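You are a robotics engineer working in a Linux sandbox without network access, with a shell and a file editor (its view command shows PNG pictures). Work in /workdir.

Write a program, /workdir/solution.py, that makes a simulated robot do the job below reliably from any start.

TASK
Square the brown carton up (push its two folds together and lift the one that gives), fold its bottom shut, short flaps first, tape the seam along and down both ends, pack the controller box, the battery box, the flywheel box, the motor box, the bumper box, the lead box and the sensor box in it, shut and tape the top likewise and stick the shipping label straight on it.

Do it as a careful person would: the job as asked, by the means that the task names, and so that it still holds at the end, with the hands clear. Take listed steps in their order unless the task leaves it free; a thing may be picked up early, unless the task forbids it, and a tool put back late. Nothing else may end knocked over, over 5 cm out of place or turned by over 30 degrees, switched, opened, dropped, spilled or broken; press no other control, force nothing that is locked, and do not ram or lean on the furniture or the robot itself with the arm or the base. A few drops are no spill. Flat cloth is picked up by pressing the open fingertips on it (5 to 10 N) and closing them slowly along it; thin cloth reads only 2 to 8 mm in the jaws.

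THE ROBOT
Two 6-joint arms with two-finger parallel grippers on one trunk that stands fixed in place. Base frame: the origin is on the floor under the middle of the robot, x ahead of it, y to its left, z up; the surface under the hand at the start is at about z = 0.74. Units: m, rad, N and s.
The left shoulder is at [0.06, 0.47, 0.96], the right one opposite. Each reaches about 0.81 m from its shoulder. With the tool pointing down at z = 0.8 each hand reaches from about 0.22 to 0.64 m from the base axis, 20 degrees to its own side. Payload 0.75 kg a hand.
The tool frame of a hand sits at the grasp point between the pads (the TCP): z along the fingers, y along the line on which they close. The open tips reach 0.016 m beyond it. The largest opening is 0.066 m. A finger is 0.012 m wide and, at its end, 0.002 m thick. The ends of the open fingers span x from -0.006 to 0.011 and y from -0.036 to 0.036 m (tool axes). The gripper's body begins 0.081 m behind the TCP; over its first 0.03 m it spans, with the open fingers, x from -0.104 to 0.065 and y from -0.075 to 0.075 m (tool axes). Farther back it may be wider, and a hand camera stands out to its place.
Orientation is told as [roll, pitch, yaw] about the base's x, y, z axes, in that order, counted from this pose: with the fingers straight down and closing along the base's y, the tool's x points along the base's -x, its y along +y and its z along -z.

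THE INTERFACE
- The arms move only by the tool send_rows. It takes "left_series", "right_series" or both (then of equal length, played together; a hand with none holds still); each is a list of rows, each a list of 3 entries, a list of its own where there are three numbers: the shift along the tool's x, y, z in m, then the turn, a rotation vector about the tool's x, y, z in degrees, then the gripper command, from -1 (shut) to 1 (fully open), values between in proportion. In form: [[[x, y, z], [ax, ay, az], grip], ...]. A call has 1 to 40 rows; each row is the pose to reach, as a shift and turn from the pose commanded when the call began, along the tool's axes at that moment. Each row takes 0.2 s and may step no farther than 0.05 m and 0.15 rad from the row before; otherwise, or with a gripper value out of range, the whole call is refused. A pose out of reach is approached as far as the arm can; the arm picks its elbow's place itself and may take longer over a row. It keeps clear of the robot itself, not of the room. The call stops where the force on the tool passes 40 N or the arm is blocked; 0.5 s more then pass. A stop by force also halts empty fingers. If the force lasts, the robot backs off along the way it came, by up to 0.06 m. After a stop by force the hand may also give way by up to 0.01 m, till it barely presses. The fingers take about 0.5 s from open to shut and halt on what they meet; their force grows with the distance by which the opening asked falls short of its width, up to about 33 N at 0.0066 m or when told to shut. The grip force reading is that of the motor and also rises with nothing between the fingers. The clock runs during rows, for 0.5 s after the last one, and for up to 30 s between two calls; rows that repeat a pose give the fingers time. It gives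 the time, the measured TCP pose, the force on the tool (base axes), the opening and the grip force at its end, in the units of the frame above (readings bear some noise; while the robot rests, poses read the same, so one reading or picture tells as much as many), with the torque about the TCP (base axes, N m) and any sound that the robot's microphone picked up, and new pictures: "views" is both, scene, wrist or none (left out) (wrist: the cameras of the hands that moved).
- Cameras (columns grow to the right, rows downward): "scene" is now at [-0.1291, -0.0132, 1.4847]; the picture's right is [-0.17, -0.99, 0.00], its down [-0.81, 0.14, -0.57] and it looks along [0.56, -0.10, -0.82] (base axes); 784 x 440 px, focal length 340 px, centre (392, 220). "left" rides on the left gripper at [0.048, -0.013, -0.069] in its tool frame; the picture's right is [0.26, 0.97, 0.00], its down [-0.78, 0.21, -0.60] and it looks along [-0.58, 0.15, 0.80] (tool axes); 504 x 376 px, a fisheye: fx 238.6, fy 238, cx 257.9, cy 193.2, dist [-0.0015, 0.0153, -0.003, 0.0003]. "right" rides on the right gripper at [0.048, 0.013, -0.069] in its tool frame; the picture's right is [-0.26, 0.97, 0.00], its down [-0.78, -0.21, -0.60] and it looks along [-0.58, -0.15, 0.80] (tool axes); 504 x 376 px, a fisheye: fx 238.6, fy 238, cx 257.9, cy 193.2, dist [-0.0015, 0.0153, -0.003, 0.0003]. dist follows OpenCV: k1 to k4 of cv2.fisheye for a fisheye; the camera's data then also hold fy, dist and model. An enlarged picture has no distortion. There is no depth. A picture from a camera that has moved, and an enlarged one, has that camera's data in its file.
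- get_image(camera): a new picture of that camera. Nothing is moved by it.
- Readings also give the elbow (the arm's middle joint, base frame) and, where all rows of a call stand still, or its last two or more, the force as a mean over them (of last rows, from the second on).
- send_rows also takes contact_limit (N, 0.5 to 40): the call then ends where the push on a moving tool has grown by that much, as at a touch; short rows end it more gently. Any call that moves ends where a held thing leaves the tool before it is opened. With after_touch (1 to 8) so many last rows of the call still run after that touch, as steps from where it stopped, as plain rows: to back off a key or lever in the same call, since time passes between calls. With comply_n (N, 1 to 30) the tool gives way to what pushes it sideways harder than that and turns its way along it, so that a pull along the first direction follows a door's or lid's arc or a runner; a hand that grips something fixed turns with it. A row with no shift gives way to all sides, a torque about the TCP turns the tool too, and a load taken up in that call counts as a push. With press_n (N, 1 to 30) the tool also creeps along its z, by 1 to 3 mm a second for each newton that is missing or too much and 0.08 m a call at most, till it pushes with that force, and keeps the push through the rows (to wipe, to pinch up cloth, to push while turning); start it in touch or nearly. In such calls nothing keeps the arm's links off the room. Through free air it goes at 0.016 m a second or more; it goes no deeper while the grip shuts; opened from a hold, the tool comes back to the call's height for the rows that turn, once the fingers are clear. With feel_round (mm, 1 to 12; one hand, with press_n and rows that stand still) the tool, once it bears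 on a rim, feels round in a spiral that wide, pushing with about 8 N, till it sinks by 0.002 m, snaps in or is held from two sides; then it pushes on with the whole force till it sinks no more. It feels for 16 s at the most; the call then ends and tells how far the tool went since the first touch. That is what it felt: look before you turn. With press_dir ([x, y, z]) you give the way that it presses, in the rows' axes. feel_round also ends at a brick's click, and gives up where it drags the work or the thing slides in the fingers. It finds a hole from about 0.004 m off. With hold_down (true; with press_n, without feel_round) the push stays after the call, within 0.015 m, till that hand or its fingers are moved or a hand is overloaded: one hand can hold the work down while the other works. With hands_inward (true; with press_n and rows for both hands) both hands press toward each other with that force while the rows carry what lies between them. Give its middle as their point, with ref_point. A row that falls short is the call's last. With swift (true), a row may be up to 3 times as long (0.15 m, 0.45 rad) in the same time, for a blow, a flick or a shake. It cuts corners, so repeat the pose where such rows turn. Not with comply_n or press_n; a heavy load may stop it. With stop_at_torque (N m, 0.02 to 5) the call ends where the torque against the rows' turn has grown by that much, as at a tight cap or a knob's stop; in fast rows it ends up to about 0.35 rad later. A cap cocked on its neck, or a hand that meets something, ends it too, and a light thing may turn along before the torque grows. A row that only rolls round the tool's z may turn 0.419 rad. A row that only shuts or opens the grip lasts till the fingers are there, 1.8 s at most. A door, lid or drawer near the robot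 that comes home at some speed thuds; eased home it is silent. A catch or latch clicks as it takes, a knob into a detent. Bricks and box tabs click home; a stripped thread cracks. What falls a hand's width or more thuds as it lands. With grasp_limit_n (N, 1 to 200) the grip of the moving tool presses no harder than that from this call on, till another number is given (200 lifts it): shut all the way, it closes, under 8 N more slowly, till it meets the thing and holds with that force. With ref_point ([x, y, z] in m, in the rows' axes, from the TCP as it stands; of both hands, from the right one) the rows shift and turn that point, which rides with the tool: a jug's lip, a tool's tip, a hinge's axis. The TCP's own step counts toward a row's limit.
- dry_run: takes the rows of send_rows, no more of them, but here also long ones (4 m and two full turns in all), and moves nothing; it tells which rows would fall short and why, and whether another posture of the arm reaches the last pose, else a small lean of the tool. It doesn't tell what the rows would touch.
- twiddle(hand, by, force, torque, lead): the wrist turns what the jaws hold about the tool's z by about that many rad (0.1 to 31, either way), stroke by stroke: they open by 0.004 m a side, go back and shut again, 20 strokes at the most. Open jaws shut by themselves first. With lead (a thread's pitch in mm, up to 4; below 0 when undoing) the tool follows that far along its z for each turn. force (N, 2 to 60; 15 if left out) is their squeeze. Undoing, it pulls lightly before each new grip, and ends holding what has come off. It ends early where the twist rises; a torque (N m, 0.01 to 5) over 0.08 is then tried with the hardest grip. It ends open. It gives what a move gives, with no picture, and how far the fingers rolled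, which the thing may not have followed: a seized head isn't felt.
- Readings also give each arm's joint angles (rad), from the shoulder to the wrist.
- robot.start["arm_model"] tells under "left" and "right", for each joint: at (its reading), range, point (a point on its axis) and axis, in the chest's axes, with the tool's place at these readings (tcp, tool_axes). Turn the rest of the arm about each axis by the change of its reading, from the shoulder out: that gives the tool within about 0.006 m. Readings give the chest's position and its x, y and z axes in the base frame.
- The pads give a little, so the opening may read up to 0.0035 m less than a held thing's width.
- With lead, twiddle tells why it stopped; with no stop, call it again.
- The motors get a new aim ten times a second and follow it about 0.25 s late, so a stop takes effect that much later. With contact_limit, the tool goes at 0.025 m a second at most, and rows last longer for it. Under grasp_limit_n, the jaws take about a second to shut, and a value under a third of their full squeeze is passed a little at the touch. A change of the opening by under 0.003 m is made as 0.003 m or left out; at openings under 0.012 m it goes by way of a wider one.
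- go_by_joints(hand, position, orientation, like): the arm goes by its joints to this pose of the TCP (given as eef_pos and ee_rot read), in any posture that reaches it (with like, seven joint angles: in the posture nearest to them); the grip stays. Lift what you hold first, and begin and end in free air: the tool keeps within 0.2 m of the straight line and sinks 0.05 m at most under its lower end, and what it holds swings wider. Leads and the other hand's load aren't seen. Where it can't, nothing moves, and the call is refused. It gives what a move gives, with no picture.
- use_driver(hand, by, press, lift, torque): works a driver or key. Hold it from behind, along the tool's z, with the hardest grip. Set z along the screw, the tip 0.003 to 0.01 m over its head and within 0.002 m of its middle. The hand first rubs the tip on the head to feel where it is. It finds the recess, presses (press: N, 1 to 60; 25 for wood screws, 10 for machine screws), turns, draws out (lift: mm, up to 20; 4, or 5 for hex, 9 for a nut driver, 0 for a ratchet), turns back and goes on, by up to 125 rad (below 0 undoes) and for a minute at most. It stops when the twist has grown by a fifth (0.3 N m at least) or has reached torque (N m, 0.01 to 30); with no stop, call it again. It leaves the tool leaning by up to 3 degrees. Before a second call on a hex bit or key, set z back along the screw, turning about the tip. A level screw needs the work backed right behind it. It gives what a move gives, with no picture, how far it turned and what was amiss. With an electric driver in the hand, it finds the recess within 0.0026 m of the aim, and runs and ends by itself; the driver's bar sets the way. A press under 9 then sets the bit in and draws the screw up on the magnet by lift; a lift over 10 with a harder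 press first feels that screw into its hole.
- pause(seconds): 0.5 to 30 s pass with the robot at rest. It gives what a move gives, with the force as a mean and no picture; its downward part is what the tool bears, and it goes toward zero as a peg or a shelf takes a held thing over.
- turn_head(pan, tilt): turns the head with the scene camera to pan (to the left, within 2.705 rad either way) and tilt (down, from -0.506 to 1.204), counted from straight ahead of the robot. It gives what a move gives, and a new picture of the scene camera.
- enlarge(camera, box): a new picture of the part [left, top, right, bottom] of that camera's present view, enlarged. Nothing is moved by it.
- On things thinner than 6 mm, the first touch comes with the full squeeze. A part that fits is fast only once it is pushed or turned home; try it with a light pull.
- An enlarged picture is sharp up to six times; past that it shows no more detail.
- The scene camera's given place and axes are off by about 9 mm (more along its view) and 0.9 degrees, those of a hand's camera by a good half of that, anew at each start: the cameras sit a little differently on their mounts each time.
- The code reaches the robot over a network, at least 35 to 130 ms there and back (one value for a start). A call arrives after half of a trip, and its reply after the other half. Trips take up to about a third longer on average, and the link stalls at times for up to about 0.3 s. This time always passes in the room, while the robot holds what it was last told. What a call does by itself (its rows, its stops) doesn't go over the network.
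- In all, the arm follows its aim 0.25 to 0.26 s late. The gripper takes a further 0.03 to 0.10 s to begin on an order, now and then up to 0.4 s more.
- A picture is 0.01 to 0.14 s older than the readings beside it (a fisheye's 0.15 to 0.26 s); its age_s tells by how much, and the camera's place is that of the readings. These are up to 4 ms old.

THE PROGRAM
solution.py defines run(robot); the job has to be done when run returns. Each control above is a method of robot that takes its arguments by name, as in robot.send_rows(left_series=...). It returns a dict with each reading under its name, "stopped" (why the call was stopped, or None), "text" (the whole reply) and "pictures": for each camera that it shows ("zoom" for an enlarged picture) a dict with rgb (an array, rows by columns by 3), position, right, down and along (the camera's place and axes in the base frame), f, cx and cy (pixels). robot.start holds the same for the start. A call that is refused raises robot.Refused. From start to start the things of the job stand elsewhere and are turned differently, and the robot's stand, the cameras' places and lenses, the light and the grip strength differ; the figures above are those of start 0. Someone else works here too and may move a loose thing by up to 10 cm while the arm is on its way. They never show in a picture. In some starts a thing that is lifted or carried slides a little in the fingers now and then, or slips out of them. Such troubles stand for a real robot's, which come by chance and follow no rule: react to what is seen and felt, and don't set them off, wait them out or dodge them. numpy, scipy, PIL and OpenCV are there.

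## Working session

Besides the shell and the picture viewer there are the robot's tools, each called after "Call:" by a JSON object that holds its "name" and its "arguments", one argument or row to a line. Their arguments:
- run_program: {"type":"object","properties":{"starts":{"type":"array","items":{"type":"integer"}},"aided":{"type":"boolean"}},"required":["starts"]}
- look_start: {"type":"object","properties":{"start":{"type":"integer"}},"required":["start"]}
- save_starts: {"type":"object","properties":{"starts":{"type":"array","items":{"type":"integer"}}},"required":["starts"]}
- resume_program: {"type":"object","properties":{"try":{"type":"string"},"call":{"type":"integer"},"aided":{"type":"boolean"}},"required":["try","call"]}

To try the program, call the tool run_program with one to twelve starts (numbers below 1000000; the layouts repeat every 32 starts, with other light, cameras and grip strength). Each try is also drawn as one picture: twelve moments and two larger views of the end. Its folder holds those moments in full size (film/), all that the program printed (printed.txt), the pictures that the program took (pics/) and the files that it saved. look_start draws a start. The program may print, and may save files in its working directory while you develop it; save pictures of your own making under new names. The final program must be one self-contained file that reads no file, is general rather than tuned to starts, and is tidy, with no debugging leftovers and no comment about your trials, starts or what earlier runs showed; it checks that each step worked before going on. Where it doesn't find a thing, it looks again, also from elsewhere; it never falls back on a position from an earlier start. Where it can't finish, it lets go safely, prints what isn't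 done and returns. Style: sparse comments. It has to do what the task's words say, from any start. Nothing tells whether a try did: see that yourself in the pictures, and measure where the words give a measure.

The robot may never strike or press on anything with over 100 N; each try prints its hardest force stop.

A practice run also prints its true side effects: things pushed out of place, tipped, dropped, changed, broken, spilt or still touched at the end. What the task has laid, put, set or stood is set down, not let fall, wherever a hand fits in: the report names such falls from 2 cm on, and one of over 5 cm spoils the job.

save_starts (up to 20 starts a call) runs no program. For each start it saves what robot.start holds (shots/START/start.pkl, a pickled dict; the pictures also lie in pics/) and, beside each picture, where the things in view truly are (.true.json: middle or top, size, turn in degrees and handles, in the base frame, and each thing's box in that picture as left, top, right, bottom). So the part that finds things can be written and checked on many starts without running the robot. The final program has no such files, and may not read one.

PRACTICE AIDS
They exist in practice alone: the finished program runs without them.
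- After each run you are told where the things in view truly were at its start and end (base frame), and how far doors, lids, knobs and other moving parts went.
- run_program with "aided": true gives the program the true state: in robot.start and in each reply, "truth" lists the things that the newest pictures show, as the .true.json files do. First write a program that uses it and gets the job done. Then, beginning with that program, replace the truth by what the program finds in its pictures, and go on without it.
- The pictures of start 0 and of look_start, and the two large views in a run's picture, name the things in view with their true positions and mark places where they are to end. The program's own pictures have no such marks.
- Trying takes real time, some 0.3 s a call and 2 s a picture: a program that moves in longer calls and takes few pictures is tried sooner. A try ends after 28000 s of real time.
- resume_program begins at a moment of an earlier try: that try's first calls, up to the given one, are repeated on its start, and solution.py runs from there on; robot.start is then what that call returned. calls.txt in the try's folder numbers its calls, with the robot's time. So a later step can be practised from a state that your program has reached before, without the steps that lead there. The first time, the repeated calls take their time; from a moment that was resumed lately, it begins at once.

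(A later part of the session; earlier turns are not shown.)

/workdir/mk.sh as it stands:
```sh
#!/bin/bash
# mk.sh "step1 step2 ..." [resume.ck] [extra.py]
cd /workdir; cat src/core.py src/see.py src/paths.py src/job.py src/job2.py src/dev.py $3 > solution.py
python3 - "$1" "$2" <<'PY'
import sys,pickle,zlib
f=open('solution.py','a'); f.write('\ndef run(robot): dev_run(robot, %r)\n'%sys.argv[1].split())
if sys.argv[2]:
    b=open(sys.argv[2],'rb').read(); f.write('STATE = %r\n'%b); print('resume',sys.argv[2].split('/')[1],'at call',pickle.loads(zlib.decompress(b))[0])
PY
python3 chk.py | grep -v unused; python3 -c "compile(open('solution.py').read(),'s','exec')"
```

Call:
{"name": "run_program", "arguments": {
  "starts": [76,77,79,80,81,84,85,86,87,88]
}}

```text
start 76: the program ran to its end; ended at 1313 s after 602 calls; force stops 0; side effects: none; picture: runs/139_start76/film.png
truly, at the start (base frame, m): brown carton middle [0.347, -0.011, 0.742], turned -89.0 degrees; controller box middle [0.389, 0.16, 0.752], turned 178.0 degrees; brown carton inside top [0.303, -0.012, 0.828], turned -89.0 degrees; battery box middle [0.449, 0.338, 0.756], turned 148.0 degrees; flywheel box middle [0.52, 0.179, 0.75], turned -84.0 degrees; motor box middle [0.343, 0.261, 0.759], turned 109.0 degrees; bumper box middle [0.431, 0.246, 0.754], turned -18.0 degrees; lead box middle [0.551, -0.069, 0.753], turned 31.0 degrees; sensor box middle [0.627, 0.172, 0.751], turned -112.0 degrees; shipping label middle [0.668, -0.261, 0.815], turned -90.0 degrees; brown carton back wall middle [0.35, -0.181, 0.752], turned to 178.0 degrees (shut 90.0, open 0.0); brown carton left wall middle [0.347, 0.024, 0.749], turned to 2.0 degrees (shut 90.0, open 0.0);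 brown carton front bottom flap middle [0.254, -0.013, 0.742], turned to 0.0 degrees (shut 90.0, open 0.0); brown carton front top flap middle [0.441, -0.01, 0.742], turned to 0.0 degrees (shut 90.0, open 0.0); brown carton left bottom flap middle [0.257, 0.023, 0.749], turned to 0.0 degrees (shut 90.0, open 0.0); brown carton back bottom flap middle [0.256, -0.182, 0.752], turned to 0.0 degrees (shut 90.0, open 0.0)
truly, at the end (base frame, m): brown carton middle [0.48, -0.136, 0.742], turned 133.0 degrees; controller box middle [0.326, 0.377, 0.752], turned 1.0 degrees; brown carton inside top [0.513, -0.106, 0.828], turned 133.0 degrees; battery box middle [0.449, 0.338, 0.756], turned 148.0 degrees; flywheel box middle [0.52, 0.179, 0.75], turned -84.0 degrees; motor box middle [0.326, 0.466, 0.759], turned -179.0 degrees; bumper box middle [0.429, 0.464, 0.754], turned 1.0 degrees; lead box middle [0.327, 0.285, 0.753], turned -180.0 degrees; sensor box middle [0.627, 0.172, 0.751], turned -112.0 degrees; shipping label middle [0.668, -0.261, 0.815], turned -90.0 degrees; red tape gun middle [0.399, -0.395, 0.769], turned 20.0 degrees; brown carton back top flap middle [0.416, -0.204, 0.914], turned to 1.6 degrees (shut 90.0, open 0.0); brown carton left top flap middle [0.498, -0.288, 0.829], turned to 1.5 degrees (shut 90.0, open 0.0)
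truly, parts that move: brown carton back wall turns from 90 (shut) to 0 (open) degrees: 178 at the start, 45 to 178 on the way, 87.9 at the end; brown carton left wall turns from 90 (shut) to 0 (open) degrees: 2 at the start, 2 to 135 on the way, 92.1 at the end; brown carton front bottom flap turns from 90 (shut) to 0 (open) degrees: 0 at the start, 0 to 90.4 on the way, 90.4 at the end; brown carton front top flap turns from 90 (shut) to 0 (open) degrees: 0 at the start, 0 to 1.2 on the way, 1.2 at the end; brown carton left bottom flap turns from 90 (shut) to 0 (open) degrees: 0 at the start, 0 to 154.2 on the way, 91.1 at the end; brown carton back bottom flap turns from 90 (shut) to 0 (open) degrees: 0 at the start, 0 to 90.4 on the way, 89.9 at the end; brown carton left top flap turns from 90 (shut) to 0 (open) degrees: 0 at the start, -0.5 to 12.1 on the way, 1.5 at the end; brown carton back top flap turns from 90 (shut) to 0 (open) degrees: 0 at the start, -0.6 to 8.5 on the way, 1.6 at the end
Trouble: the two hands find no posture for their work.
Trouble: the two hands find no posture for their work.
Trouble: the two hands find no posture for their work.
Trouble: the two hands find no posture for their work.
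Not done: standing it upright, packing the boxes, shutting and taping its top, turning it round, taping the other end, sticking the label on, pressing it down.

start 77: the program ran to its end; ended at 2051 s after 1064 calls; force stops 0; side effects: none; picture: runs/139_start77/film.png
truly, at the start (base frame, m): brown carton middle [0.412, -0.017, 0.742], turned -92.0 degrees; controller box middle [0.492, 0.285, 0.752], turned -52.0 degrees; brown carton inside top [0.367, -0.015, 0.828], turned -92.0 degrees; battery box middle [0.52, 0.401, 0.756], turned 84.0 degrees; flywheel box middle [0.668, 0.292, 0.75], turned -14.0 degrees; motor box middle [0.326, 0.254, 0.759], turned 17.0 degrees; bumper box middle [0.554, 0.158, 0.754], turned 18.0 degrees; lead box middle [0.659, 0.194, 0.753], turned 79.0 degrees; sensor box middle [0.359, 0.386, 0.751], turned 63.0 degrees; shipping label middle [0.741, -0.263, 0.815], turned -118.0 degrees; brown carton left bottom flap middle [0.323, 0.022, 0.749], turned to 0.0 degrees (shut 90.0, open 0.0); brown carton front bottom flap middle [0.318, -0.013, 0.742], turned to 0.0 degrees (shut 90.0, open 0.0); brown carton left wall middle [0.413, 0.018, 0.749], turned to 2.0 degrees (shut 90.0, open 0.0); brown carton back bottom flap middle [0.312, -0.183, 0.752], turned to 0.0 degrees (shut 90.0, open 0.0); brown carton back wall middle [0.406, -0.186, 0.752], turned to 178.0 degrees (shut 90.0, open 0.0); brown carton left top flap middle [0.503, 0.015, 0.749], turned to 0.0 degrees (shut 90.0, open 0.0)
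truly, at the end (base frame, m): brown carton middle [0.488, 0.0, 0.792], turned -64.0 degrees; controller box middle [0.373, 0.031, 0.759], turned 116.0 degrees; brown carton inside top [0.41, -0.037, 0.748], turned -64.0 degrees; battery box middle [0.377, 0.028, 0.787], turned 115.0 degrees; flywheel box middle [0.409, -0.036, 0.753], turned 115.0 degrees; motor box middle [0.41, -0.037, 0.782], turned 116.0 degrees; bumper box middle [0.442, -0.104, 0.761], turned 115.0 degrees; lead box middle [0.44, -0.105, 0.788], turned -64.0 degrees; sensor box middle [0.408, -0.037, 0.812], turned -154.0 degrees; shipping label middle [0.447, -0.017, 0.845], turned 25.0 degrees; red tape gun middle [0.491, -0.441, 0.769], turned -9.0 degrees
truly, parts that move: brown carton left bottom flap turns from 90 (shut) to 0 (open) degrees: 0 at the start, -0.6 to 152.4 on the way, 89.7 at the end; brown carton front bottom flap turns from 90 (shut) to 0 (open) degrees: 0 at the start, -0.2 to 90.4 on the way, 90 at the end; brown carton left wall turns from 90 (shut) to 0 (open) degrees: 2 at the start, 2 to 96.9 on the way, 92 at the end; brown carton back bottom flap turns from 90 (shut) to 0 (open) degrees: 0 at the start, 0 to 90.3 on the way, 90 at the end; brown carton back wall turns from 90 (shut) to 0 (open) degrees: 178 at the start, 45 to 178 on the way, 88 at the end; brown carton left top flap turns from 90 (shut) to 0 (open) degrees: 0 at the start, -0.6 to 108.8 on the way, 89.9 at the end; brown carton right bottom flap turns from 90 (shut) to 0 (open) degrees: -0 at the start, -0 to 154.2 on the way, 89.7 at the end; brown carton front top flap turns from 90 (shut) to 0 (open) degrees: 0 at the start, -0.2 to 90.3 on the way, 90.1 at the end
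The carton is packed, taped and labelled.

start 79: the program ran to its end; ended at 2950 s after 1871 calls; force stops 0; side effects: none; picture: runs/139_start79/film.png
truly, at the start (base frame, m): brown carton middle [0.417, -0.005, 0.742], turned -90.0 degrees; controller box middle [0.618, 0.073, 0.752], turned 86.0 degrees; brown carton inside top [0.372, -0.005, 0.828], turned -90.0 degrees; battery box middle [0.416, 0.372, 0.756], turned -53.0 degrees; flywheel box middle [0.635, 0.187, 0.75], turned 124.0 degrees; motor box middle [0.302, 0.339, 0.759], turned 85.0 degrees; bumper box middle [0.543, 0.321, 0.754], turned 68.0 degrees; lead box middle [0.624, -0.093, 0.753], turned 159.0 degrees; sensor box middle [0.314, 0.257, 0.751], turned 73.0 degrees; shipping label middle [0.667, -0.29, 0.815], turned -90.0 degrees; brown carton front bottom flap middle [0.323, -0.005, 0.742], turned to 0.0 degrees (shut 90.0, open 0.0); brown carton back bottom flap middle [0.323, -0.175, 0.752], turned to 0.0 degrees (shut 90.0, open 0.0); brown carton left bottom flap middle [0.327, 0.03, 0.749], turned to 0.0 degrees (shut 90.0, open 0.0); brown carton left wall middle [0.417, 0.03, 0.749], turned to 2.0 degrees (shut 90.0, open 0.0); brown carton back wall middle [0.417, -0.175, 0.752], turned to 178.0 degrees (shut 90.0, open 0.0); brown carton left top flap middle [0.507, 0.03, 0.749], turned to 0.0 degrees (shut 90.0, open 0.0)
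truly, at the end (base frame, m): brown carton middle [0.417, -0.006, 0.742], turned -90.0 degrees; controller box middle [0.677, 0.082, 0.752], turned 89.0 degrees; brown carton inside top [0.372, -0.006, 0.828], turned -90.0 degrees; battery box middle [0.416, 0.372, 0.756], turned -53.0 degrees; flywheel box middle [0.635, 0.187, 0.75], turned 124.0 degrees; motor box middle [0.302, 0.339, 0.759], turned 85.0 degrees; bumper box middle [0.543, 0.321, 0.754], turned 68.0 degrees; lead box middle [0.324, 0.483, 0.753], turned -179.0 degrees; sensor box middle [0.314, 0.257, 0.751], turned 73.0 degrees; shipping label middle [0.667, -0.29, 0.815], turned -90.0 degrees; red tape gun middle [0.436, -0.408, 0.769], turned 5.0 degrees
truly, parts that move: brown carton front bottom flap turns from 90 (shut) to 0 (open) degrees: 0 at the start, 0 to 0 on the way, 0 at the end; brown carton back bottom flap turns from 90 (shut) to 0 (open) degrees: 0 at the start, 0 to 0 on the way, 0 at the end; brown carton left bottom flap turns from 90 (shut) to 0 (open) degrees: 0 at the start, 0 to 0.3 on the way, 0.3 at the end; brown carton left wall turns from 90 (shut) to 0 (open) degrees: 2 at the start, 2 to 2 on the way, 2 at the end; brown carton back wall turns from 90 (shut) to 0 (open) degrees: 178 at the start, 178 to 178 on the way, 178 at the end; brown carton left top flap turns from 90 (shut) to 0 (open) degrees: 0 at the start, 0 to 0 on the way, 0 at the end; brown carton front top flap turns from 90 (shut) to 0 (open) degrees: 0 at the start, 0 to 0 on the way, 0 at the end; brown carton right bottom flap turns from 90 (shut) to 0 (open) degrees: -0 at the start, -0 to -0 on the way, -0 at the end
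Trouble: the boxes cannot be cleared out of the way.
Trouble: the boxes cannot be cleared out of the way.
Trouble: the boxes cannot be cleared out of the way.
Trouble: the boxes cannot be cleared out of the way.
Not done: making room, squaring the carton, standing it up, shutting and taping its bottom, turning it round, taping the other end, laying it down, standing it upright, packing the boxes, shutting and taping its top, turning it round, taping the other end, sticking the label on, pressing it down.

start 80: the program ran to its end; ended at 1896 s after 939 calls; force stops 0; side effects: none; picture: runs/139_start80/film.png
truly, at the start (base frame, m): brown carton middle [0.43, 0.028, 0.742], turned -87.0 degrees; controller box middle [0.382, 0.239, 0.752], turned 6.0 degrees; brown carton inside top [0.386, 0.025, 0.828], turned -87.0 degrees; battery box middle [0.265, 0.237, 0.756], turned 140.0 degrees; flywheel box middle [0.482, 0.297, 0.75], turned -176.0 degrees; motor box middle [0.438, 0.459, 0.759], turned 129.0 degrees; bumper box middle [0.573, 0.382, 0.754], turned 130.0 degrees; lead box middle [0.569, 0.287, 0.753], turned -131.0 degrees; sensor box middle [0.308, 0.329, 0.751], turned 23.0 degrees; shipping label middle [0.667, -0.217, 0.815], turned -88.0 degrees; brown carton left bottom flap middle [0.338, 0.058, 0.749], turned to 0.0 degrees (shut 90.0, open 0.0); brown carton left wall middle [0.428, 0.063, 0.749], turned to 2.0 degrees (shut 90.0, open 0.0); brown carton front bottom flap middle [0.336, 0.022, 0.742], turned to 0.0 degrees (shut 90.0, open 0.0); brown carton back bottom flap middle [0.347, -0.147, 0.752], turned to 0.0 degrees (shut 90.0, open 0.0); brown carton left top flap middle [0.518, 0.068, 0.749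], turned to 0.0 degrees (shut 90.0, open 0.0); brown carton back wall middle [0.44, -0.142, 0.752], turned to 178.0 degrees (shut 90.0, open 0.0)
truly, at the end (base frame, m): brown carton middle [0.439, 0.011, 0.792], turned -62.0 degrees; controller box middle [0.324, 0.036, 0.759], turned 116.0 degrees; brown carton inside top [0.362, -0.029, 0.748], turned -62.0 degrees; battery box middle [0.324, 0.031, 0.787], turned -63.0 degrees; flywheel box middle [0.364, -0.033, 0.753], turned -62.0 degrees; motor box middle [0.361, -0.031, 0.782], turned -151.0 degrees; bumper box middle [0.395, -0.092, 0.761], turned 118.0 degrees; lead box middle [0.394, -0.092, 0.788], turned 120.0 degrees; sensor box middle [0.361, -0.029, 0.812], turned -151.0 degrees; shipping label middle [0.394, -0.006, 0.845], turned 28.0 degrees; red tape gun middle [0.413, -0.356, 0.769], turned -1.0 degrees
truly, parts that move: brown carton left bottom flap turns from 90 (shut) to 0 (open) degrees: 0 at the start, -0.4 to 153.7 on the way, 89.7 at the end; brown carton left wall turns from 90 (shut) to 0 (open) degrees: 2 at the start, 2 to 96.2 on the way, 92 at the end; brown carton front bottom flap turns from 90 (shut) to 0 (open) degrees: 0 at the start, 0 to 90.4 on the way, 90 at the end; brown carton back bottom flap turns from 90 (shut) to 0 (open) degrees: 0 at the start, -0.6 to 90.4 on the way, 90 at the end; brown carton left top flap turns from 90 (shut) to 0 (open) degrees: 0 at the start, -0.7 to 105.1 on the way, 89.9 at the end; brown carton back wall turns from 90 (shut) to 0 (open) degrees: 178 at the start, 45 to 178 on the way, 88 at the end; brown carton front top flap turns from 90 (shut) to 0 (open) degrees: 0 at the start, -0.9 to 90.3 on the way, 90.2 at the end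; brown carton right bottom flap turns from 90 (shut) to 0 (open) degrees: -0 at the start, -2.2 to 154.6 on the way, 89.7 at the end
The carton is packed, taped and labelled.

start 81: the program ran to its end; ended at 2126 s after 1059 calls; force stops 0; side effects: none; picture: runs/139_start81/film.png
truly, at the start (base frame, m): brown carton middle [0.417, -0.055, 0.742], turned -90.0 degrees; controller box middle [0.416, 0.117, 0.752], turned -9.0 degrees; brown carton inside top [0.372, -0.055, 0.828], turned -90.0 degrees; battery box middle [0.423, 0.321, 0.756], turned -61.0 degrees; flywheel box middle [0.373, 0.203, 0.75], turned 140.0 degrees; motor box middle [0.284, 0.179, 0.759], turned 173.0 degrees; bumper box middle [0.58, 0.295, 0.754], turned 54.0 degrees; lead box middle [0.572, 0.169, 0.753], turned 13.0 degrees; sensor box middle [0.631, 0.06, 0.751], turned -124.0 degrees; shipping label middle [0.667, -0.34, 0.815], turned -90.0 degrees; brown carton front bottom flap middle [0.323, -0.055, 0.742], turned to 0.0 degrees (shut 90.0, open 0.0); brown carton back bottom flap middle [0.323, -0.225, 0.752], turned to 0.0 degrees (shut 90.0, open 0.0); brown carton left bottom flap middle [0.327, -0.02, 0.749], turned to 0.0 degrees (shut 90.0, open 0.0); brown carton back wall middle [0.417, -0.225, 0.752], turned to 178.0 degrees (shut 90.0, open 0.0); brown carton left wall middle [0.417, -0.02, 0.749], turned to 2.0 degrees (shut 90.0, open 0.0); brown carton front top flap middle [0.511, -0.055, 0.742], turned to 0.0 degrees (shut 90.0, open 0.0)
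truly, at the end (base frame, m): brown carton middle [0.455, 0.003, 0.792], turned -64.0 degrees; controller box middle [0.343, 0.032, 0.759], turned -63.0 degrees; brown carton inside top [0.377, -0.035, 0.748], turned -64.0 degrees; battery box middle [0.345, 0.033, 0.787], turned 116.0 degrees; flywheel box middle [0.378, -0.032, 0.753], turned -154.0 degrees; motor box middle [0.379, -0.035, 0.782], turned -154.0 degrees; bumper box middle [0.411, -0.101, 0.761], turned -64.0 degrees; lead box middle [0.411, -0.099, 0.788], turned -64.0 degrees; sensor box middle [0.38, -0.035, 0.812], turned 27.0 degrees; shipping label middle [0.411, -0.014, 0.845], turned 26.0 degrees; red tape gun middle [0.436, -0.453, 0.769], turned 5.0 degrees
truly, parts that move: brown carton front bottom flap turns from 90 (shut) to 0 (open) degrees: 0 at the start, -0.4 to 90.4 on the way, 90 at the end; brown carton back bottom flap turns from 90 (shut) to 0 (open) degrees: 0 at the start, -0.3 to 90.4 on the way, 90 at the end; brown carton left bottom flap turns from 90 (shut) to 0 (open) degrees: 0 at the start, 0 to 153.3 on the way, 89.7 at the end; brown carton back wall turns from 90 (shut) to 0 (open) degrees: 178 at the start, 45 to 178 on the way, 88.4 at the end; brown carton left wall turns from 90 (shut) to 0 (open) degrees: 2 at the start, 2 to 93.5 on the way, 91.6 at the end; brown carton front top flap turns from 90 (shut) to 0 (open) degrees: 0 at the start, -0.6 to 90.3 on the way, 90.2 at the end; brown carton right bottom flap turns from 90 (shut) to 0 (open) degrees: -0 at the start, -2 to 154 on the way, 89.7 at the end; brown carton left top flap turns from 90 (shut) to 0 (open) degrees: 0 at the start, -0.3 to 103.6 on the way, 89.9 at the end
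The carton is packed, taped and labelled.

start 84: the program ran to its end; ended at 1984 s after 1001 calls; force stops 0; side effects: none; picture: runs/139_start84/film.png
truly, at the start (base frame, m): brown carton middle [0.496, -0.028, 0.742], turned -92.0 degrees; controller box middle [0.562, 0.157, 0.752], turned -98.0 degrees; brown carton inside top [0.452, -0.027, 0.828], turned -92.0 degrees; battery box middle [0.473, 0.286, 0.756], turned -98.0 degrees; flywheel box middle [0.591, 0.299, 0.75], turned -29.0 degrees; motor box middle [0.306, 0.152, 0.759], turned -30.0 degrees; bumper box middle [0.448, 0.177, 0.754], turned -45.0 degrees; lead box middle [0.647, 0.18, 0.753], turned 112.0 degrees; sensor box middle [0.319, 0.242, 0.751], turned -82.0 degrees; shipping label middle [0.741, -0.242, 0.815], turned -88.0 degrees; brown carton back bottom flap middle [0.398, -0.195, 0.752], turned to 0.0 degrees (shut 90.0, open 0.0); brown carton front bottom flap middle [0.402, -0.025, 0.742], turned to 0.0 degrees (shut 90.0, open 0.0); brown carton left bottom flap middle [0.407, 0.01, 0.749], turned to 0.0 degrees (shut 90.0, open 0.0); brown carton back wall middle [0.492, -0.198, 0.752], turned to 178.0 degrees (shut 90.0, open 0.0); brown carton left wall middle [0.497, 0.007, 0.749], turned to 2.0 degrees (shut 90.0, open 0.0); brown carton back top flap middle [0.585, -0.2, 0.752], turned to 0.0 degrees (shut 90.0, open 0.0)
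truly, at the end (base frame, m): brown carton middle [0.449, 0.006, 0.792], turned -64.0 degrees; controller box middle [0.336, 0.036, 0.759], turned 116.0 degrees; brown carton inside top [0.371, -0.033, 0.748], turned -64.0 degrees; battery box middle [0.338, 0.035, 0.787], turned -63.0 degrees; flywheel box middle [0.37, -0.034, 0.753], turned 117.0 degrees; motor box middle [0.37, -0.034, 0.782], turned 26.0 degrees; bumper box middle [0.403, -0.099, 0.761], turned 116.0 degrees; lead box middle [0.402, -0.097, 0.788], turned -63.0 degrees; sensor box middle [0.371, -0.033, 0.812], turned 27.0 degrees; shipping label middle [0.406, -0.014, 0.845], turned 26.0 degrees; red tape gun middle [0.432, -0.431, 0.769], turned -4.0 degrees
truly, parts that move: brown carton back bottom flap turns from 90 (shut) to 0 (open) degrees: 0 at the start, -0.4 to 90.4 on the way, 90 at the end; brown carton front bottom flap turns from 90 (shut) to 0 (open) degrees: 0 at the start, -0.2 to 90.4 on the way, 90 at the end; brown carton left bottom flap turns from 90 (shut) to 0 (open) degrees: 0 at the start, 0 to 152.8 on the way, 89.7 at the end; brown carton back wall turns from 90 (shut) to 0 (open) degrees: 178 at the start, 45 to 178 on the way, 88.5 at the end; brown carton left wall turns from 90 (shut) to 0 (open) degrees: 2 at the start, 2 to 93.4 on the way, 91.5 at the end; brown carton back top flap turns from 90 (shut) to 0 (open) degrees: 0 at the start, -0.9 to 90.3 on the way, 89.9 at the end; brown carton left top flap turns from 90 (shut) to 0 (open) degrees: 0 at the start, -0.6 to 107.9 on the way, 89.9 at the end; brown carton front top flap turns from 90 (shut) to 0 (open) degrees: 0 at the start, -0.5 to 90.3 on the way, 90.2 at the end
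The carton is packed, taped and labelled.

start 85: the program ran to its end; ended at 2072 s after 1048 calls; force stops 0; side effects: none; picture: runs/139_start85/film.png
truly, at the start (base frame, m): brown carton middle [0.395, -0.134, 0.742], turned -84.0 degrees; controller box middle [0.665, 0.241, 0.752], turned 156.0 degrees; brown carton inside top [0.35, -0.138, 0.828], turned -84.0 degrees; battery box middle [0.362, 0.234, 0.756], turned -113.0 degrees; flywheel box middle [0.604, -0.122, 0.75], turned -20.0 degrees; motor box middle [0.286, 0.107, 0.759], turned 107.0 degrees; bumper box middle [0.399, 0.078, 0.754], turned 85.0 degrees; lead box middle [0.592, 0.14, 0.753], turned -17.0 degrees; sensor box middle [0.595, -0.032, 0.751], turned 137.0 degrees; shipping label middle [0.712, -0.375, 0.815], turned -118.0 degrees; brown carton back wall middle [0.413, -0.303, 0.752], turned to 178.0 degrees (shut 90.0, open 0.0); brown carton back bottom flap middle [0.319, -0.313, 0.752], turned to 0.0 degrees (shut 90.0, open 0.0); brown carton back top flap middle [0.506, -0.293, 0.752], turned to 0.0 degrees (shut 90.0, open 0.0); brown carton front bottom flap middle [0.301, -0.144, 0.742], turned to 0.0 degrees (shut 90.0, open 0.0); brown carton left wall middle [0.391, -0.099, 0.749], turned to 2.0 degrees (shut 90.0, open 0.0); brown carton left bottom flap middle [0.302, -0.108, 0.749], turned to 0.0 degrees (shut 90.0, open 0.0)
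truly, at the end (base frame, m): brown carton middle [0.453, 0.009, 0.792], turned -64.0 degrees; controller box middle [0.344, 0.035, 0.759], turned -65.0 degrees; brown carton inside top [0.375, -0.029, 0.748], turned -64.0 degrees; battery box middle [0.341, 0.038, 0.787], turned -64.0 degrees; flywheel box middle [0.376, -0.031, 0.753], turned -155.0 degrees; motor box middle [0.376, -0.033, 0.782], turned 115.0 degrees; lead box middle [0.407, -0.095, 0.788], turned -64.0 degrees; sensor box middle [0.375, -0.031, 0.812], turned 25.0 degrees; shipping label middle [0.412, -0.008, 0.845], turned 25.0 degrees; red tape gun middle [0.478, -0.484, 0.769], turned -6.0 degrees
truly, parts that move: brown carton back wall turns from 90 (shut) to 0 (open) degrees: 178 at the start, 45 to 178 on the way, 88.1 at the end; brown carton back bottom flap turns from 90 (shut) to 0 (open) degrees: 0 at the start, -0.4 to 90.4 on the way, 90 at the end; brown carton back top flap turns from 90 (shut) to 0 (open) degrees: 0 at the start, -0.6 to 90.3 on the way, 89.9 at the end; brown carton front bottom flap turns from 90 (shut) to 0 (open) degrees: 0 at the start, -0.2 to 90.4 on the way, 90 at the end; brown carton left wall turns from 90 (shut) to 0 (open) degrees: 2 at the start, 2 to 94.6 on the way, 91.9 at the end; brown carton left bottom flap turns from 90 (shut) to 0 (open) degrees: 0 at the start, -1.2 to 153.7 on the way, 89.7 at the end; brown carton right bottom flap turns from 90 (shut) to 0 (open) degrees: -0 at the start, -0.6 to 154.5 on the way, 89.7 at the end; brown carton left top flap turns from 90 (shut) to 0 (open) degrees: 0 at the start, -0.3 to 105.2 on the way, 89.9 at the end
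The carton is packed, taped and labelled.

start 86: the program ran to its end; ended at 2136 s after 1048 calls; force stops 0; side effects: none; picture: runs/139_start86/film.png
truly, at the start (base frame, m): brown carton middle [0.423, -0.097, 0.742], turned -80.0 degrees; controller box middle [0.297, 0.32, 0.752], turned 102.0 degrees; brown carton inside top [0.379, -0.104, 0.828], turned -80.0 degrees; battery box middle [0.581, 0.065, 0.756], turned -154.0 degrees; flywheel box middle [0.384, 0.187, 0.75], turned -80.0 degrees; motor box middle [0.294, 0.232, 0.759], turned 176.0 degrees; bumper box middle [0.575, 0.171, 0.754], turned 161.0 degrees; lead box middle [0.562, 0.29, 0.753], turned 117.0 degrees; sensor box middle [0.482, 0.099, 0.751], turned -21.0 degrees; shipping label middle [0.728, -0.33, 0.815], turned -61.0 degrees; brown carton front bottom flap middle [0.331, -0.113, 0.742], turned to 0.0 degrees (shut 90.0, open 0.0); brown carton left bottom flap middle [0.329, -0.077, 0.749], turned to 0.0 degrees (shut 90.0, open 0.0); brown carton back bottom flap middle [0.359, -0.28, 0.752], turned to 0.0 degrees (shut 90.0, open 0.0); brown carton left wall middle [0.417, -0.062, 0.749], turned to 2.0 degrees (shut 90.0, open 0.0); brown carton back wall middle [0.452, -0.264, 0.752], turned to 178.0 degrees (shut 90.0, open 0.0); brown carton left top flap middle [0.506, -0.047, 0.749], turned to 0.0 degrees (shut 90.0, open 0.0)
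truly, at the end (base frame, m): brown carton middle [0.453, 0.008, 0.792], turned -64.0 degrees; controller box middle [0.34, 0.035, 0.759], turned -63.0 degrees; brown carton inside top [0.374, -0.03, 0.748], turned -64.0 degrees; battery box middle [0.336, 0.034, 0.787], turned -63.0 degrees; flywheel box middle [0.376, -0.035, 0.753], turned -156.0 degrees; motor box middle [0.373, -0.031, 0.782], turned -64.0 degrees; bumper box middle [0.405, -0.096, 0.761], turned 114.0 degrees; lead box middle [0.407, -0.097, 0.788], turned 117.0 degrees; sensor box middle [0.374, -0.033, 0.812], turned 25.0 degrees; shipping label middle [0.409, -0.011, 0.845], turned 26.0 degrees; red tape gun middle [0.415, -0.484, 0.769], turned -12.0 degrees
truly, parts that move: brown carton front bottom flap turns from 90 (shut) to 0 (open) degrees: 0 at the start, 0 to 90.4 on the way, 90 at the end; brown carton left bottom flap turns from 90 (shut) to 0 (open) degrees: 0 at the start, -1 to 152 on the way, 89.7 at the end; brown carton back bottom flap turns from 90 (shut) to 0 (open) degrees: 0 at the start, 0 to 90.4 on the way, 90 at the end; brown carton left wall turns from 90 (shut) to 0 (open) degrees: 2 at the start, 2 to 95 on the way, 91.6 at the end; brown carton back wall turns from 90 (shut) to 0 (open) degrees: 178 at the start, 45 to 178 on the way, 88.4 at the end; brown carton left top flap turns from 90 (shut) to 0 (open) degrees: 0 at the start, 0 to 108.2 on the way, 89.9 at the end; brown carton right bottom flap turns from 90 (shut) to 0 (open) degrees: -0 at the start, -0.3 to 155 on the way, 89.7 at the end; brown carton front top flap turns from 90 (shut) to 0 (open) degrees: 0 at the start, -0.8 to 90.3 on the way, 90.2 at the end
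The carton is packed, taped and labelled.

start 87: the program ran to its end; ended at 2683 s after 1355 calls; force stops 1, the hardest at 43 N; side effects: none; picture: runs/139_start87/film.png
truly, at the start (base frame, m): brown carton middle [0.417, -0.105, 0.742], turned -90.0 degrees; controller box middle [0.385, 0.13, 0.752], turned 87.0 degrees; brown carton inside top [0.372, -0.105, 0.828], turned -90.0 degrees; battery box middle [0.44, 0.241, 0.756], turned -60.0 degrees; flywheel box middle [0.621, 0.062, 0.75], turned -53.0 degrees; motor box middle [0.353, 0.263, 0.759], turned 11.0 degrees; bumper box middle [0.548, 0.226, 0.754], turned -31.0 degrees; lead box middle [0.513, 0.047, 0.753], turned 5.0 degrees; sensor box middle [0.614, -0.055, 0.751], turned -48.0 degrees; shipping label middle [0.667, -0.39, 0.815], turned -90.0 degrees; brown carton back wall middle [0.417, -0.275, 0.752], turned to 178.0 degrees (shut 90.0, open 0.0); brown carton back bottom flap middle [0.323, -0.275, 0.752], turned to 0.0 degrees (shut 90.0, open 0.0); brown carton back top flap middle [0.511, -0.275, 0.752], turned to 0.0 degrees (shut 90.0, open 0.0); brown carton left wall middle [0.417, -0.07, 0.749], turned to 2.0 degrees (shut 90.0, open 0.0); brown carton front bottom flap middle [0.323, -0.105, 0.742], turned to 0.0 degrees (shut 90.0, open 0.0); brown carton front top flap middle [0.511, -0.105, 0.742], turned to 0.0 degrees (shut 90.0, open 0.0)
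truly, at the end (base frame, m): brown carton middle [0.447, 0.01, 0.792], turned -65.0 degrees; controller box middle [0.335, 0.042, 0.759], turned 118.0 degrees; brown carton inside top [0.368, -0.027, 0.748], turned -65.0 degrees; battery box middle [0.339, 0.04, 0.787], turned -64.0 degrees; flywheel box middle [0.369, -0.031, 0.753], turned 26.0 degrees; motor box middle [0.37, -0.031, 0.782], turned 116.0 degrees; bumper box middle [0.397, -0.1, 0.779], turned -65.0 degrees; lead box middle [0.399, -0.099, 0.824], turned 117.0 degrees; sensor box middle [0.371, -0.032, 0.812], turned 27.0 degrees; shipping label middle [0.403, -0.007, 0.845], turned 26.0 degrees; red tape gun middle [0.445, -0.505, 0.769], turned 5.0 degrees
truly, parts that move: brown carton back wall turns from 90 (shut) to 0 (open) degrees: 178 at the start, 45 to 178 on the way, 90.2 at the end; brown carton back bottom flap turns from 90 (shut) to 0 (open) degrees: 0 at the start, -0.1 to 90.4 on the way, 90 at the end; brown carton back top flap turns from 90 (shut) to 0 (open) degrees: 0 at the start, -1.2 to 90.3 on the way, 89.9 at the end; brown carton left wall turns from 90 (shut) to 0 (open) degrees: 2 at the start, 2 to 94.1 on the way, 89.8 at the end; brown carton front bottom flap turns from 90 (shut) to 0 (open) degrees: 0 at the start, -1.1 to 90.4 on the way, 90 at the end; brown carton front top flap turns from 90 (shut) to 0 (open) degrees: 0 at the start, -1.4 to 90.3 on the way, 90.1 at the end; brown carton right bottom flap turns from 90 (shut) to 0 (open) degrees: -0 at the start, -1.6 to 154.6 on the way, 89.7 at the end; brown carton left top flap turns from 90 (shut) to 0 (open) degrees: 0 at the start, -0.1 to 100.9 on the way, 89.9 at the end
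Trouble: the top flaps will not shut.
The carton is packed, taped and labelled.

start 88: the program ran to its end; ended at 1985 s after 970 calls; force stops 0; side effects: none; picture: runs/139_start88/film.png
truly, at the start (base frame, m): brown carton middle [0.467, 0.022, 0.742], turned -112.0 degrees; controller box middle [0.65, 0.165, 0.752], turned -78.0 degrees; brown carton inside top [0.426, 0.038, 0.828], turned -112.0 degrees; battery box middle [0.309, 0.258, 0.756], turned 151.0 degrees; flywheel box middle [0.597, 0.356, 0.75], turned -126.0 degrees; motor box middle [0.295, 0.152, 0.759], turned 20.0 degrees; bumper box middle [0.469, 0.361, 0.754], turned 4.0 degrees; lead box middle [0.602, -0.204, 0.753], turned -1.0 degrees; sensor box middle [0.569, 0.23, 0.751], turned -103.0 degrees; shipping label middle [0.721, -0.312, 0.815], turned -89.0 degrees; brown carton back bottom flap middle [0.317, -0.101, 0.752], turned to 0.0 degrees (shut 90.0, open 0.0); brown carton back wall middle [0.404, -0.136, 0.752], turned to 178.0 degrees (shut 90.0, open 0.0); brown carton front bottom flap middle [0.38, 0.057, 0.742], turned to 0.0 degrees (shut 90.0, open 0.0); brown carton back top flap middle [0.491, -0.171, 0.752], turned to 0.0 degrees (shut 90.0, open 0.0); brown carton left bottom flap middle [0.397, 0.088, 0.749], turned to 0.0 degrees (shut 90.0, open 0.0); brown carton left wall middle [0.481, 0.054, 0.749], turned to 2.0 degrees (shut 90.0, open 0.0)
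truly, at the end (base frame, m): brown carton middle [0.448, 0.003, 0.792], turned -64.0 degrees; controller box middle [0.334, 0.029, 0.759], turned 117.0 degrees; brown carton inside top [0.37, -0.035, 0.748], turned -64.0 degrees; battery box middle [0.335, 0.028, 0.787], turned -65.0 degrees; flywheel box middle [0.368, -0.041, 0.753], turned 26.0 degrees; motor box middle [0.369, -0.041, 0.782], turned 118.0 degrees; bumper box middle [0.399, -0.105, 0.761], turned 116.0 degrees; lead box middle [0.4, -0.105, 0.788], turned 116.0 degrees; sensor box middle [0.369, -0.038, 0.812], turned 26.0 degrees; shipping label middle [0.407, -0.017, 0.845], turned 26.0 degrees; red tape gun middle [0.477, -0.418, 0.769], turned -5.0 degrees
truly, parts that move: brown carton back bottom flap turns from 90 (shut) to 0 (open) degrees: 0 at the start, 0 to 90.4 on the way, 90 at the end; brown carton back wall turns from 90 (shut) to 0 (open) degrees: 178 at the start, 45 to 178 on the way, 88 at the end; brown carton front bottom flap turns from 90 (shut) to 0 (open) degrees: 0 at the start, -0.8 to 90.4 on the way, 90 at the end; brown carton back top flap turns from 90 (shut) to 0 (open) degrees: 0 at the start, -1.3 to 90.3 on the way, 90 at the end; brown carton left bottom flap turns from 90 (shut) to 0 (open) degrees: 0 at the start, -0.7 to 154.1 on the way, 89.7 at the end; brown carton left wall turns from 90 (shut) to 0 (open) degrees: 2 at the start, 2 to 135 on the way, 92 at the end; brown carton left top flap turns from 90 (shut) to 0 (open) degrees: 0 at the start, -1.2 to 104.7 on the way, 89.9 at the end; brown carton front top flap turns from 90 (shut) to 0 (open) degrees: 0 at the start, -0.3 to 90.3 on the way, 90.2 at the end
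The carton is packed, taped and labelled.
```

```bash
cd /workdir && sed -n 4,18p src/job2.py; sed -n 113,242p src/job2.py | grep -v "#D"; sed -n 680,713p src/job2.py | grep -v "#D"
```

```text
    def see_tube(self, shears):
        """Looks at the lying carton; True if it is where it was."""
        (centre, yaw, _), shape = self.tube, functools.partial(tube, far=self.far)
        view = self.eyes.scene(on_table(centre + 0.04 * heading(yaw), yaw, (0.56, 0.4, 0.2)).corners())
        shear, found, turned, share = view.find_card(shape, shears, centre, yaw)
        if len(shears) > 1 and shear > 2:
            shear, found, turned, share = view.find_card(shape, shear + np.arange(-9, 10, 3), found, turned)
        cmp_tube(self.rig, found, turned, shear, share)  #D
        if share < 0.35:
            raise Failed("the carton is not to be seen")
        self.tube = found, turned, shear
        reach = 0.17 * np.cos(rad(shear))
        self.things["flat"] = on_table(found + reach / 2 * heading(turned), turned, (0.244 + abs(reach), 0.273, 0.008 + 0.17 * np.sin(rad(shear))))
        return norm(found - centre) < 0.006 and abs(turned - yaw) < 3

    def see_carton(self, *states):
        """Looks at the standing carton, whose flaps are in one of the states; True if it is where it was."""
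        was = self.carton
        view = self.eyes.scene(Block(was.at(), 0, (0.42, 0.56, 0.3)).corners())
        angles, centre, axis, share = view.find_card(was.shape, states or [was.angles], was.centre, was.axis)
        if share < 0.3:
            raise Failed("the carton is not to be seen")
        self.place(Carton(centre, axis, was.rim, angles))
        return norm(centre - was.centre) < 0.007 and abs(axis - was.axis) < 3

    def see_flaps(self):
        """Looks at how far the upper flaps are folded; gives the near one's angle, which hardly shows in the outline."""
        upright, folded = ((0, 0, 0), (45, 0, 0), (70, 5, 5), (90, 0, 0), (87, 0, 44)), ((87, 50, 50), (87, 70, 70), (90, 90, 90))
        self.see_carton(*((short, near, short, far) for short, near, far in (upright if self.carton.angles[1] < 30 else folded)))
        return self.carton.angles[1]

    def place(self, carton):
        self.things.pop("flat", None)
        self.carton, self.things["carton"] = carton, carton.block()

    def stands(self, felt):
        """Whether the carton that was being tipped now stands; it is looked at unless the hands have felt that."""
        if felt is None:
            view = self.eyes.scene(cuboid((0.2, 0.62), (-0.36, 0.24), (TABLE, TABLE + 0.28)))
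            up = view.find_card(self.carton.shape, [self.carton.angles], self.carton.centre, self.carton.axis)[3]
            down = view.find_card(functools.partial(tube, far=self.far), [self.tube[2]], *self.tube[:2])[3]
            felt = up >= down
        self.things.pop("flat" if felt else "carton", None)
        return felt

    def stand_up(self, rim=ON_FLAPS):
        """Takes the lying carton by its near short flaps and stands it up, with these on top."""
        rig, goal = self.rig, Carton(*self.station("stand"), rim)
        ways = list(itertools.product((15, 22, 29, 36), (90, 82, 74, 66)))
        for _ in range(4):
            self.see_tube((self.tube[2],))
            plans, goals = rig.agree(lambda h, *how: sum(standing_up(h, *self.tube, self.far, goal, *how), []), ways,
                                     cost=lambda pitch, most: 0.004 * pitch - 0.015 * (most - 90), ignore=("flat",))
            paths = {h: standing_up(h, *self.tube, self.far, goal, *plans[h]) for h in HANDS}
            rig.enter(goals, 0.055)
            if not self.see_tube((self.tube[2],)):
                continue
            rig.both(lambda h: paths[h][0][1])
            rig.settle(*HANDS)
            if rig.both(lambda h: paths[h][0][2], shift=0.01):
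                rig.grip(3, left=SHUT, right=SHUT)
            if all(0.0012 < rig.width(h) < 0.006 for h in HANDS):
                rig.both(lambda h: paths[h][1], shift=0.012)
                stood = all(0.0012 < rig.width(h) < 0.006 and norm(rig.lag(h)) < 0.02 for h in HANDS)
                rig.grip(2, left=0.045, right=0.045)
                rig.both(lambda h: paths[h][2], shift=0.012)
                self.place(goal)
                rig.rest(*HANDS)
                if self.stands(stood or None):
                    return
            else:
                rig.grip(2, left=0.055, right=0.055)
                rig.both(lambda h: paths[h][0][0], shift=0.012)
                rig.rest(*HANDS)
        raise Failed("the carton cannot be stood up")

    def drag(self, at, axis, within=0.012):
        """Slides the carton along by its near long flap."""
        rig = self.rig
        for _ in range(5):
            self.see_carton()
            carton = self.carton
            if norm((carton.centre - at)[:2]) < within and abs(carton.axis - axis) < 250 * within:
                return
            rig.rest("left")
            how, q = rig.choose("right", lambda *how: dragging(carton, at, axis, *how), ignore=("carton",),
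                                options=itertools.product((-30, -15, 0, 15, 30), (-30, -15, 0, 15, 30), (1, -1)),
                                cost=lambda first, last, flip: 0.003 * (abs(first) + abs(last)) + 0.02 * abs(first - last))
            above, pinch, *way, clear = dragging(carton, at, axis, *how)
            rig.enter({"right": q}, above.gap)
            if not self.see_carton():
                continue
            rig.settle("right")
            if rig.move(right=pinch, shift=0.01):
                rig.grip(3, right=SHUT)
            if 0.0012 < rig.width("right") < 0.006:
                rig.move(right=way, shift=0.008, turn=0.04)
                self.place(carton.toward(at, axis))
                above = clear
            rig.grip(2, right=above.gap)
            rig.move(right=above, shift=0.012)
            rig.rest("right")
        raise Failed("the carton cannot be brought to its place")

    def plan_shove(self, at, turn):
        """As much of a shove as both arms can follow, if need be by way of the middle between them."""
        carton, middle = self.carton, self.station("label")[0] + vec(0.015, -0.03, 0)
        for centre, share in ((at, 1), (at, 0.55), (middle, 0.55), (middle, 0.2)):
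            axis = carton.axis + share * turn
            with contextlib.suppress(Cramped):
                return centre, axis, *self.rig.agree(
                    lambda h, *how: cornering(h, carton, centre, axis, *how), [(45,), (135,), (225,), (315,)],
                    list(itertools.product((0, 10, 20, 30), (1, -1))), lambda corner, lean, flip: 0.004 * lean, ("carton",))
        raise Cramped("the two hands find no hold on the carton")

    def shove(self, at, axis, within=0.015):
        """Slides and turns the shut carton between both hands, by a quarter turn at a time; it trails them a little."""
        rig = self.rig
        for _ in range(9):
            self.see_carton()
            turn = axis - self.carton.axis
            if norm((self.carton.centre - at)[:2]) < within and abs(turn) < 300 * within:
                return self.place(self.carton.toward(self.carton.centre, self.carton.axis % 180))
            *goal, plans, goals = self.plan_shove(at, turn / np.ceil(abs(turn) / 105 + 0.01) + np.clip(turn, -3.5, 3.5))
            rig.enter(goals, OPEN)
            if self.see_carton():
                paths = {h: cornering(h, self.carton, *goal, *plans[h]) for h in HANDS}
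                rig.both(lambda h: paths[h][:2], shift=0.012)
                rig.settle(*HANDS)
                if rig.both(lambda h: paths[h][2:-2], shift=0.006, turn=0.05):
                    rig.both(lambda h: paths[h][-2:], shift=0.012)
                    self.place(self.carton.toward(*goal))
                else:
                    rig.withdraw(*HANDS, by=0.08)
            rig.rest(*HANDS)
        raise Failed("the carton cannot be brought to its place")

    # -------------------------------------------------------------- flaps

    def lay_down(self):
        """Lays the carton on its side, with its open top toward the robot."""
        rig, (at, axis) = self.rig, self.station("turn")
        for _ in range(4):
            self.keep_clear()
            self.shove(*self.station("tape"), 0.03)
            plans = self.approach(lambda h, carton, *how: sum(laying_down(h, carton, at, axis, *how), []),
                                  list(itertools.product((50, 56), (-90, 90), (-45, -35, -25, -15))), lambda lean, twist, first: -0.01 * lean, OPEN)
            paths = {h: laying_down(h, self.carton, at, axis, *plans[h]) for h in HANDS}
            rig.both(lambda h: paths[h][0])
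            rig.settle(*HANDS)
            rig.both(lambda h: paths[h][1], shift=0.005)
            rig.both(lambda h: paths[h][2], shift=0.004, turn=0.04)
            rig.pause(2)
            for i in range(len(paths["left"][3])):
                moved = rig.both(lambda h: paths[h][3][i], shift=0.005)
                if not moved or i > 1 and rig.lag("left")[2] + rig.lag("right")[2] < -0.006:
                    break
            tips = [rig.pose(h).tip for h in HANDS]
            laid = norm(tips[0] - tips[1]) > 0.195 and max(tips[0][2], tips[1][2]) < TABLE + 0.195
            rig.both(lambda h: [rig.pose(h).moved(push=k * rig.aim(h).push) for k in (1, 0.6, 0.3)] + paths[h][4], shift=0.005)
            self.tube, self.far = (vec(*at[:2], TABLE), axis - 180, 90), 0.056
            self.things["flat"] = on_table(at, axis, (0.248, 0.273, 0.178))
            standing = self.things.pop("carton")
            rig.rest(*HANDS)
            self.things["carton"] = standing
            if not self.stands(False if laid else None):
                return
        raise Failed("the carton cannot be laid on its side")

    def turn_upright(self):
        self.stand_up(UPRIGHT)
```

View /workdir/runs/139_start79/film.png

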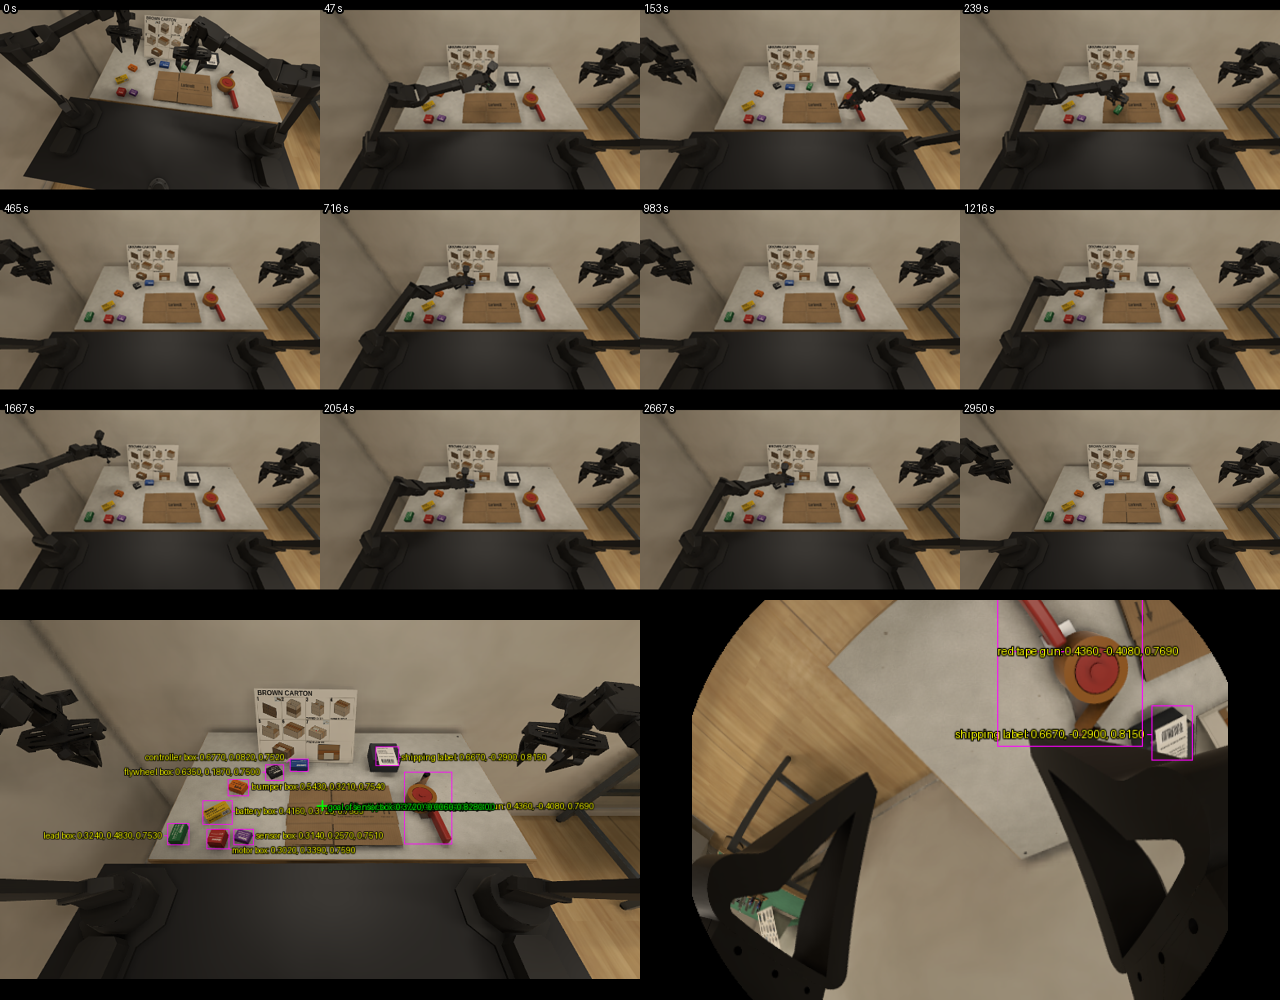

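```bash
cd /workdir && sed -n 1000,1034p runs/139_start79/calls.txt | awk '{printf "%s %s %s | ", $1,$2,$4} END {print ""}'; ls runs/139_start79/pics | grep png | sed -n 200,215p | tr '\n' ' '; ./mk.sh "calibrate survey clear"
```

```text
1000 1596.4 send_rows | 1001 1597.8 go_by_joints | 1002 1599.1 go_by_joints | 1003 1600.4 go_by_joints | 1004 1601.7 go_by_joints | 1005 1601.8 enlarge | 1006 1601.9 enlarge | 1007 1604.1 send_rows | 1008 1605.5 go_by_joints | 1009 1606.8 go_by_joints | 1010 1608.2 go_by_joints | 1011 1609.6 go_by_joints | 1012 1611.1 send_rows | 1013 1611.9 send_rows | 1014 1618.3 send_rows | 1015 1619.6 go_by_joints | 1016 1620.9 go_by_joints | 1017 1622.2 go_by_joints | 1018 1623.6 go_by_joints | 1019 1623.6 enlarge | 1020 1623.8 enlarge | 1021 1625.8 send_rows | 1022 1627.2 go_by_joints | 1023 1628.6 go_by_joints | 1024 1629.9 go_by_joints | 1025 1631.3 go_by_joints | 1026 1632.9 send_rows | 1027 1633.6 send_rows | 1028 1634.4 send_rows | 1029 1640.6 send_rows | 1030 1641.9 go_by_joints | 1031 1643.2 go_by_joints | 1032 1644.6 go_by_joints | 1033 1645.9 go_by_joints | 1034 1646.0 enlarge | 
488_zoom.png 489_zoom.png 505_zoom.png 506_zoom.png 522_zoom.png 523_zoom.png 538_zoom.png 539_zoom.png 552_zoom.png 553_zoom.png 568_zoom.png 569_zoom.png 589_zoom.png 590_zoom.png 602_zoom.png 603_zoom.png undefined self top
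```

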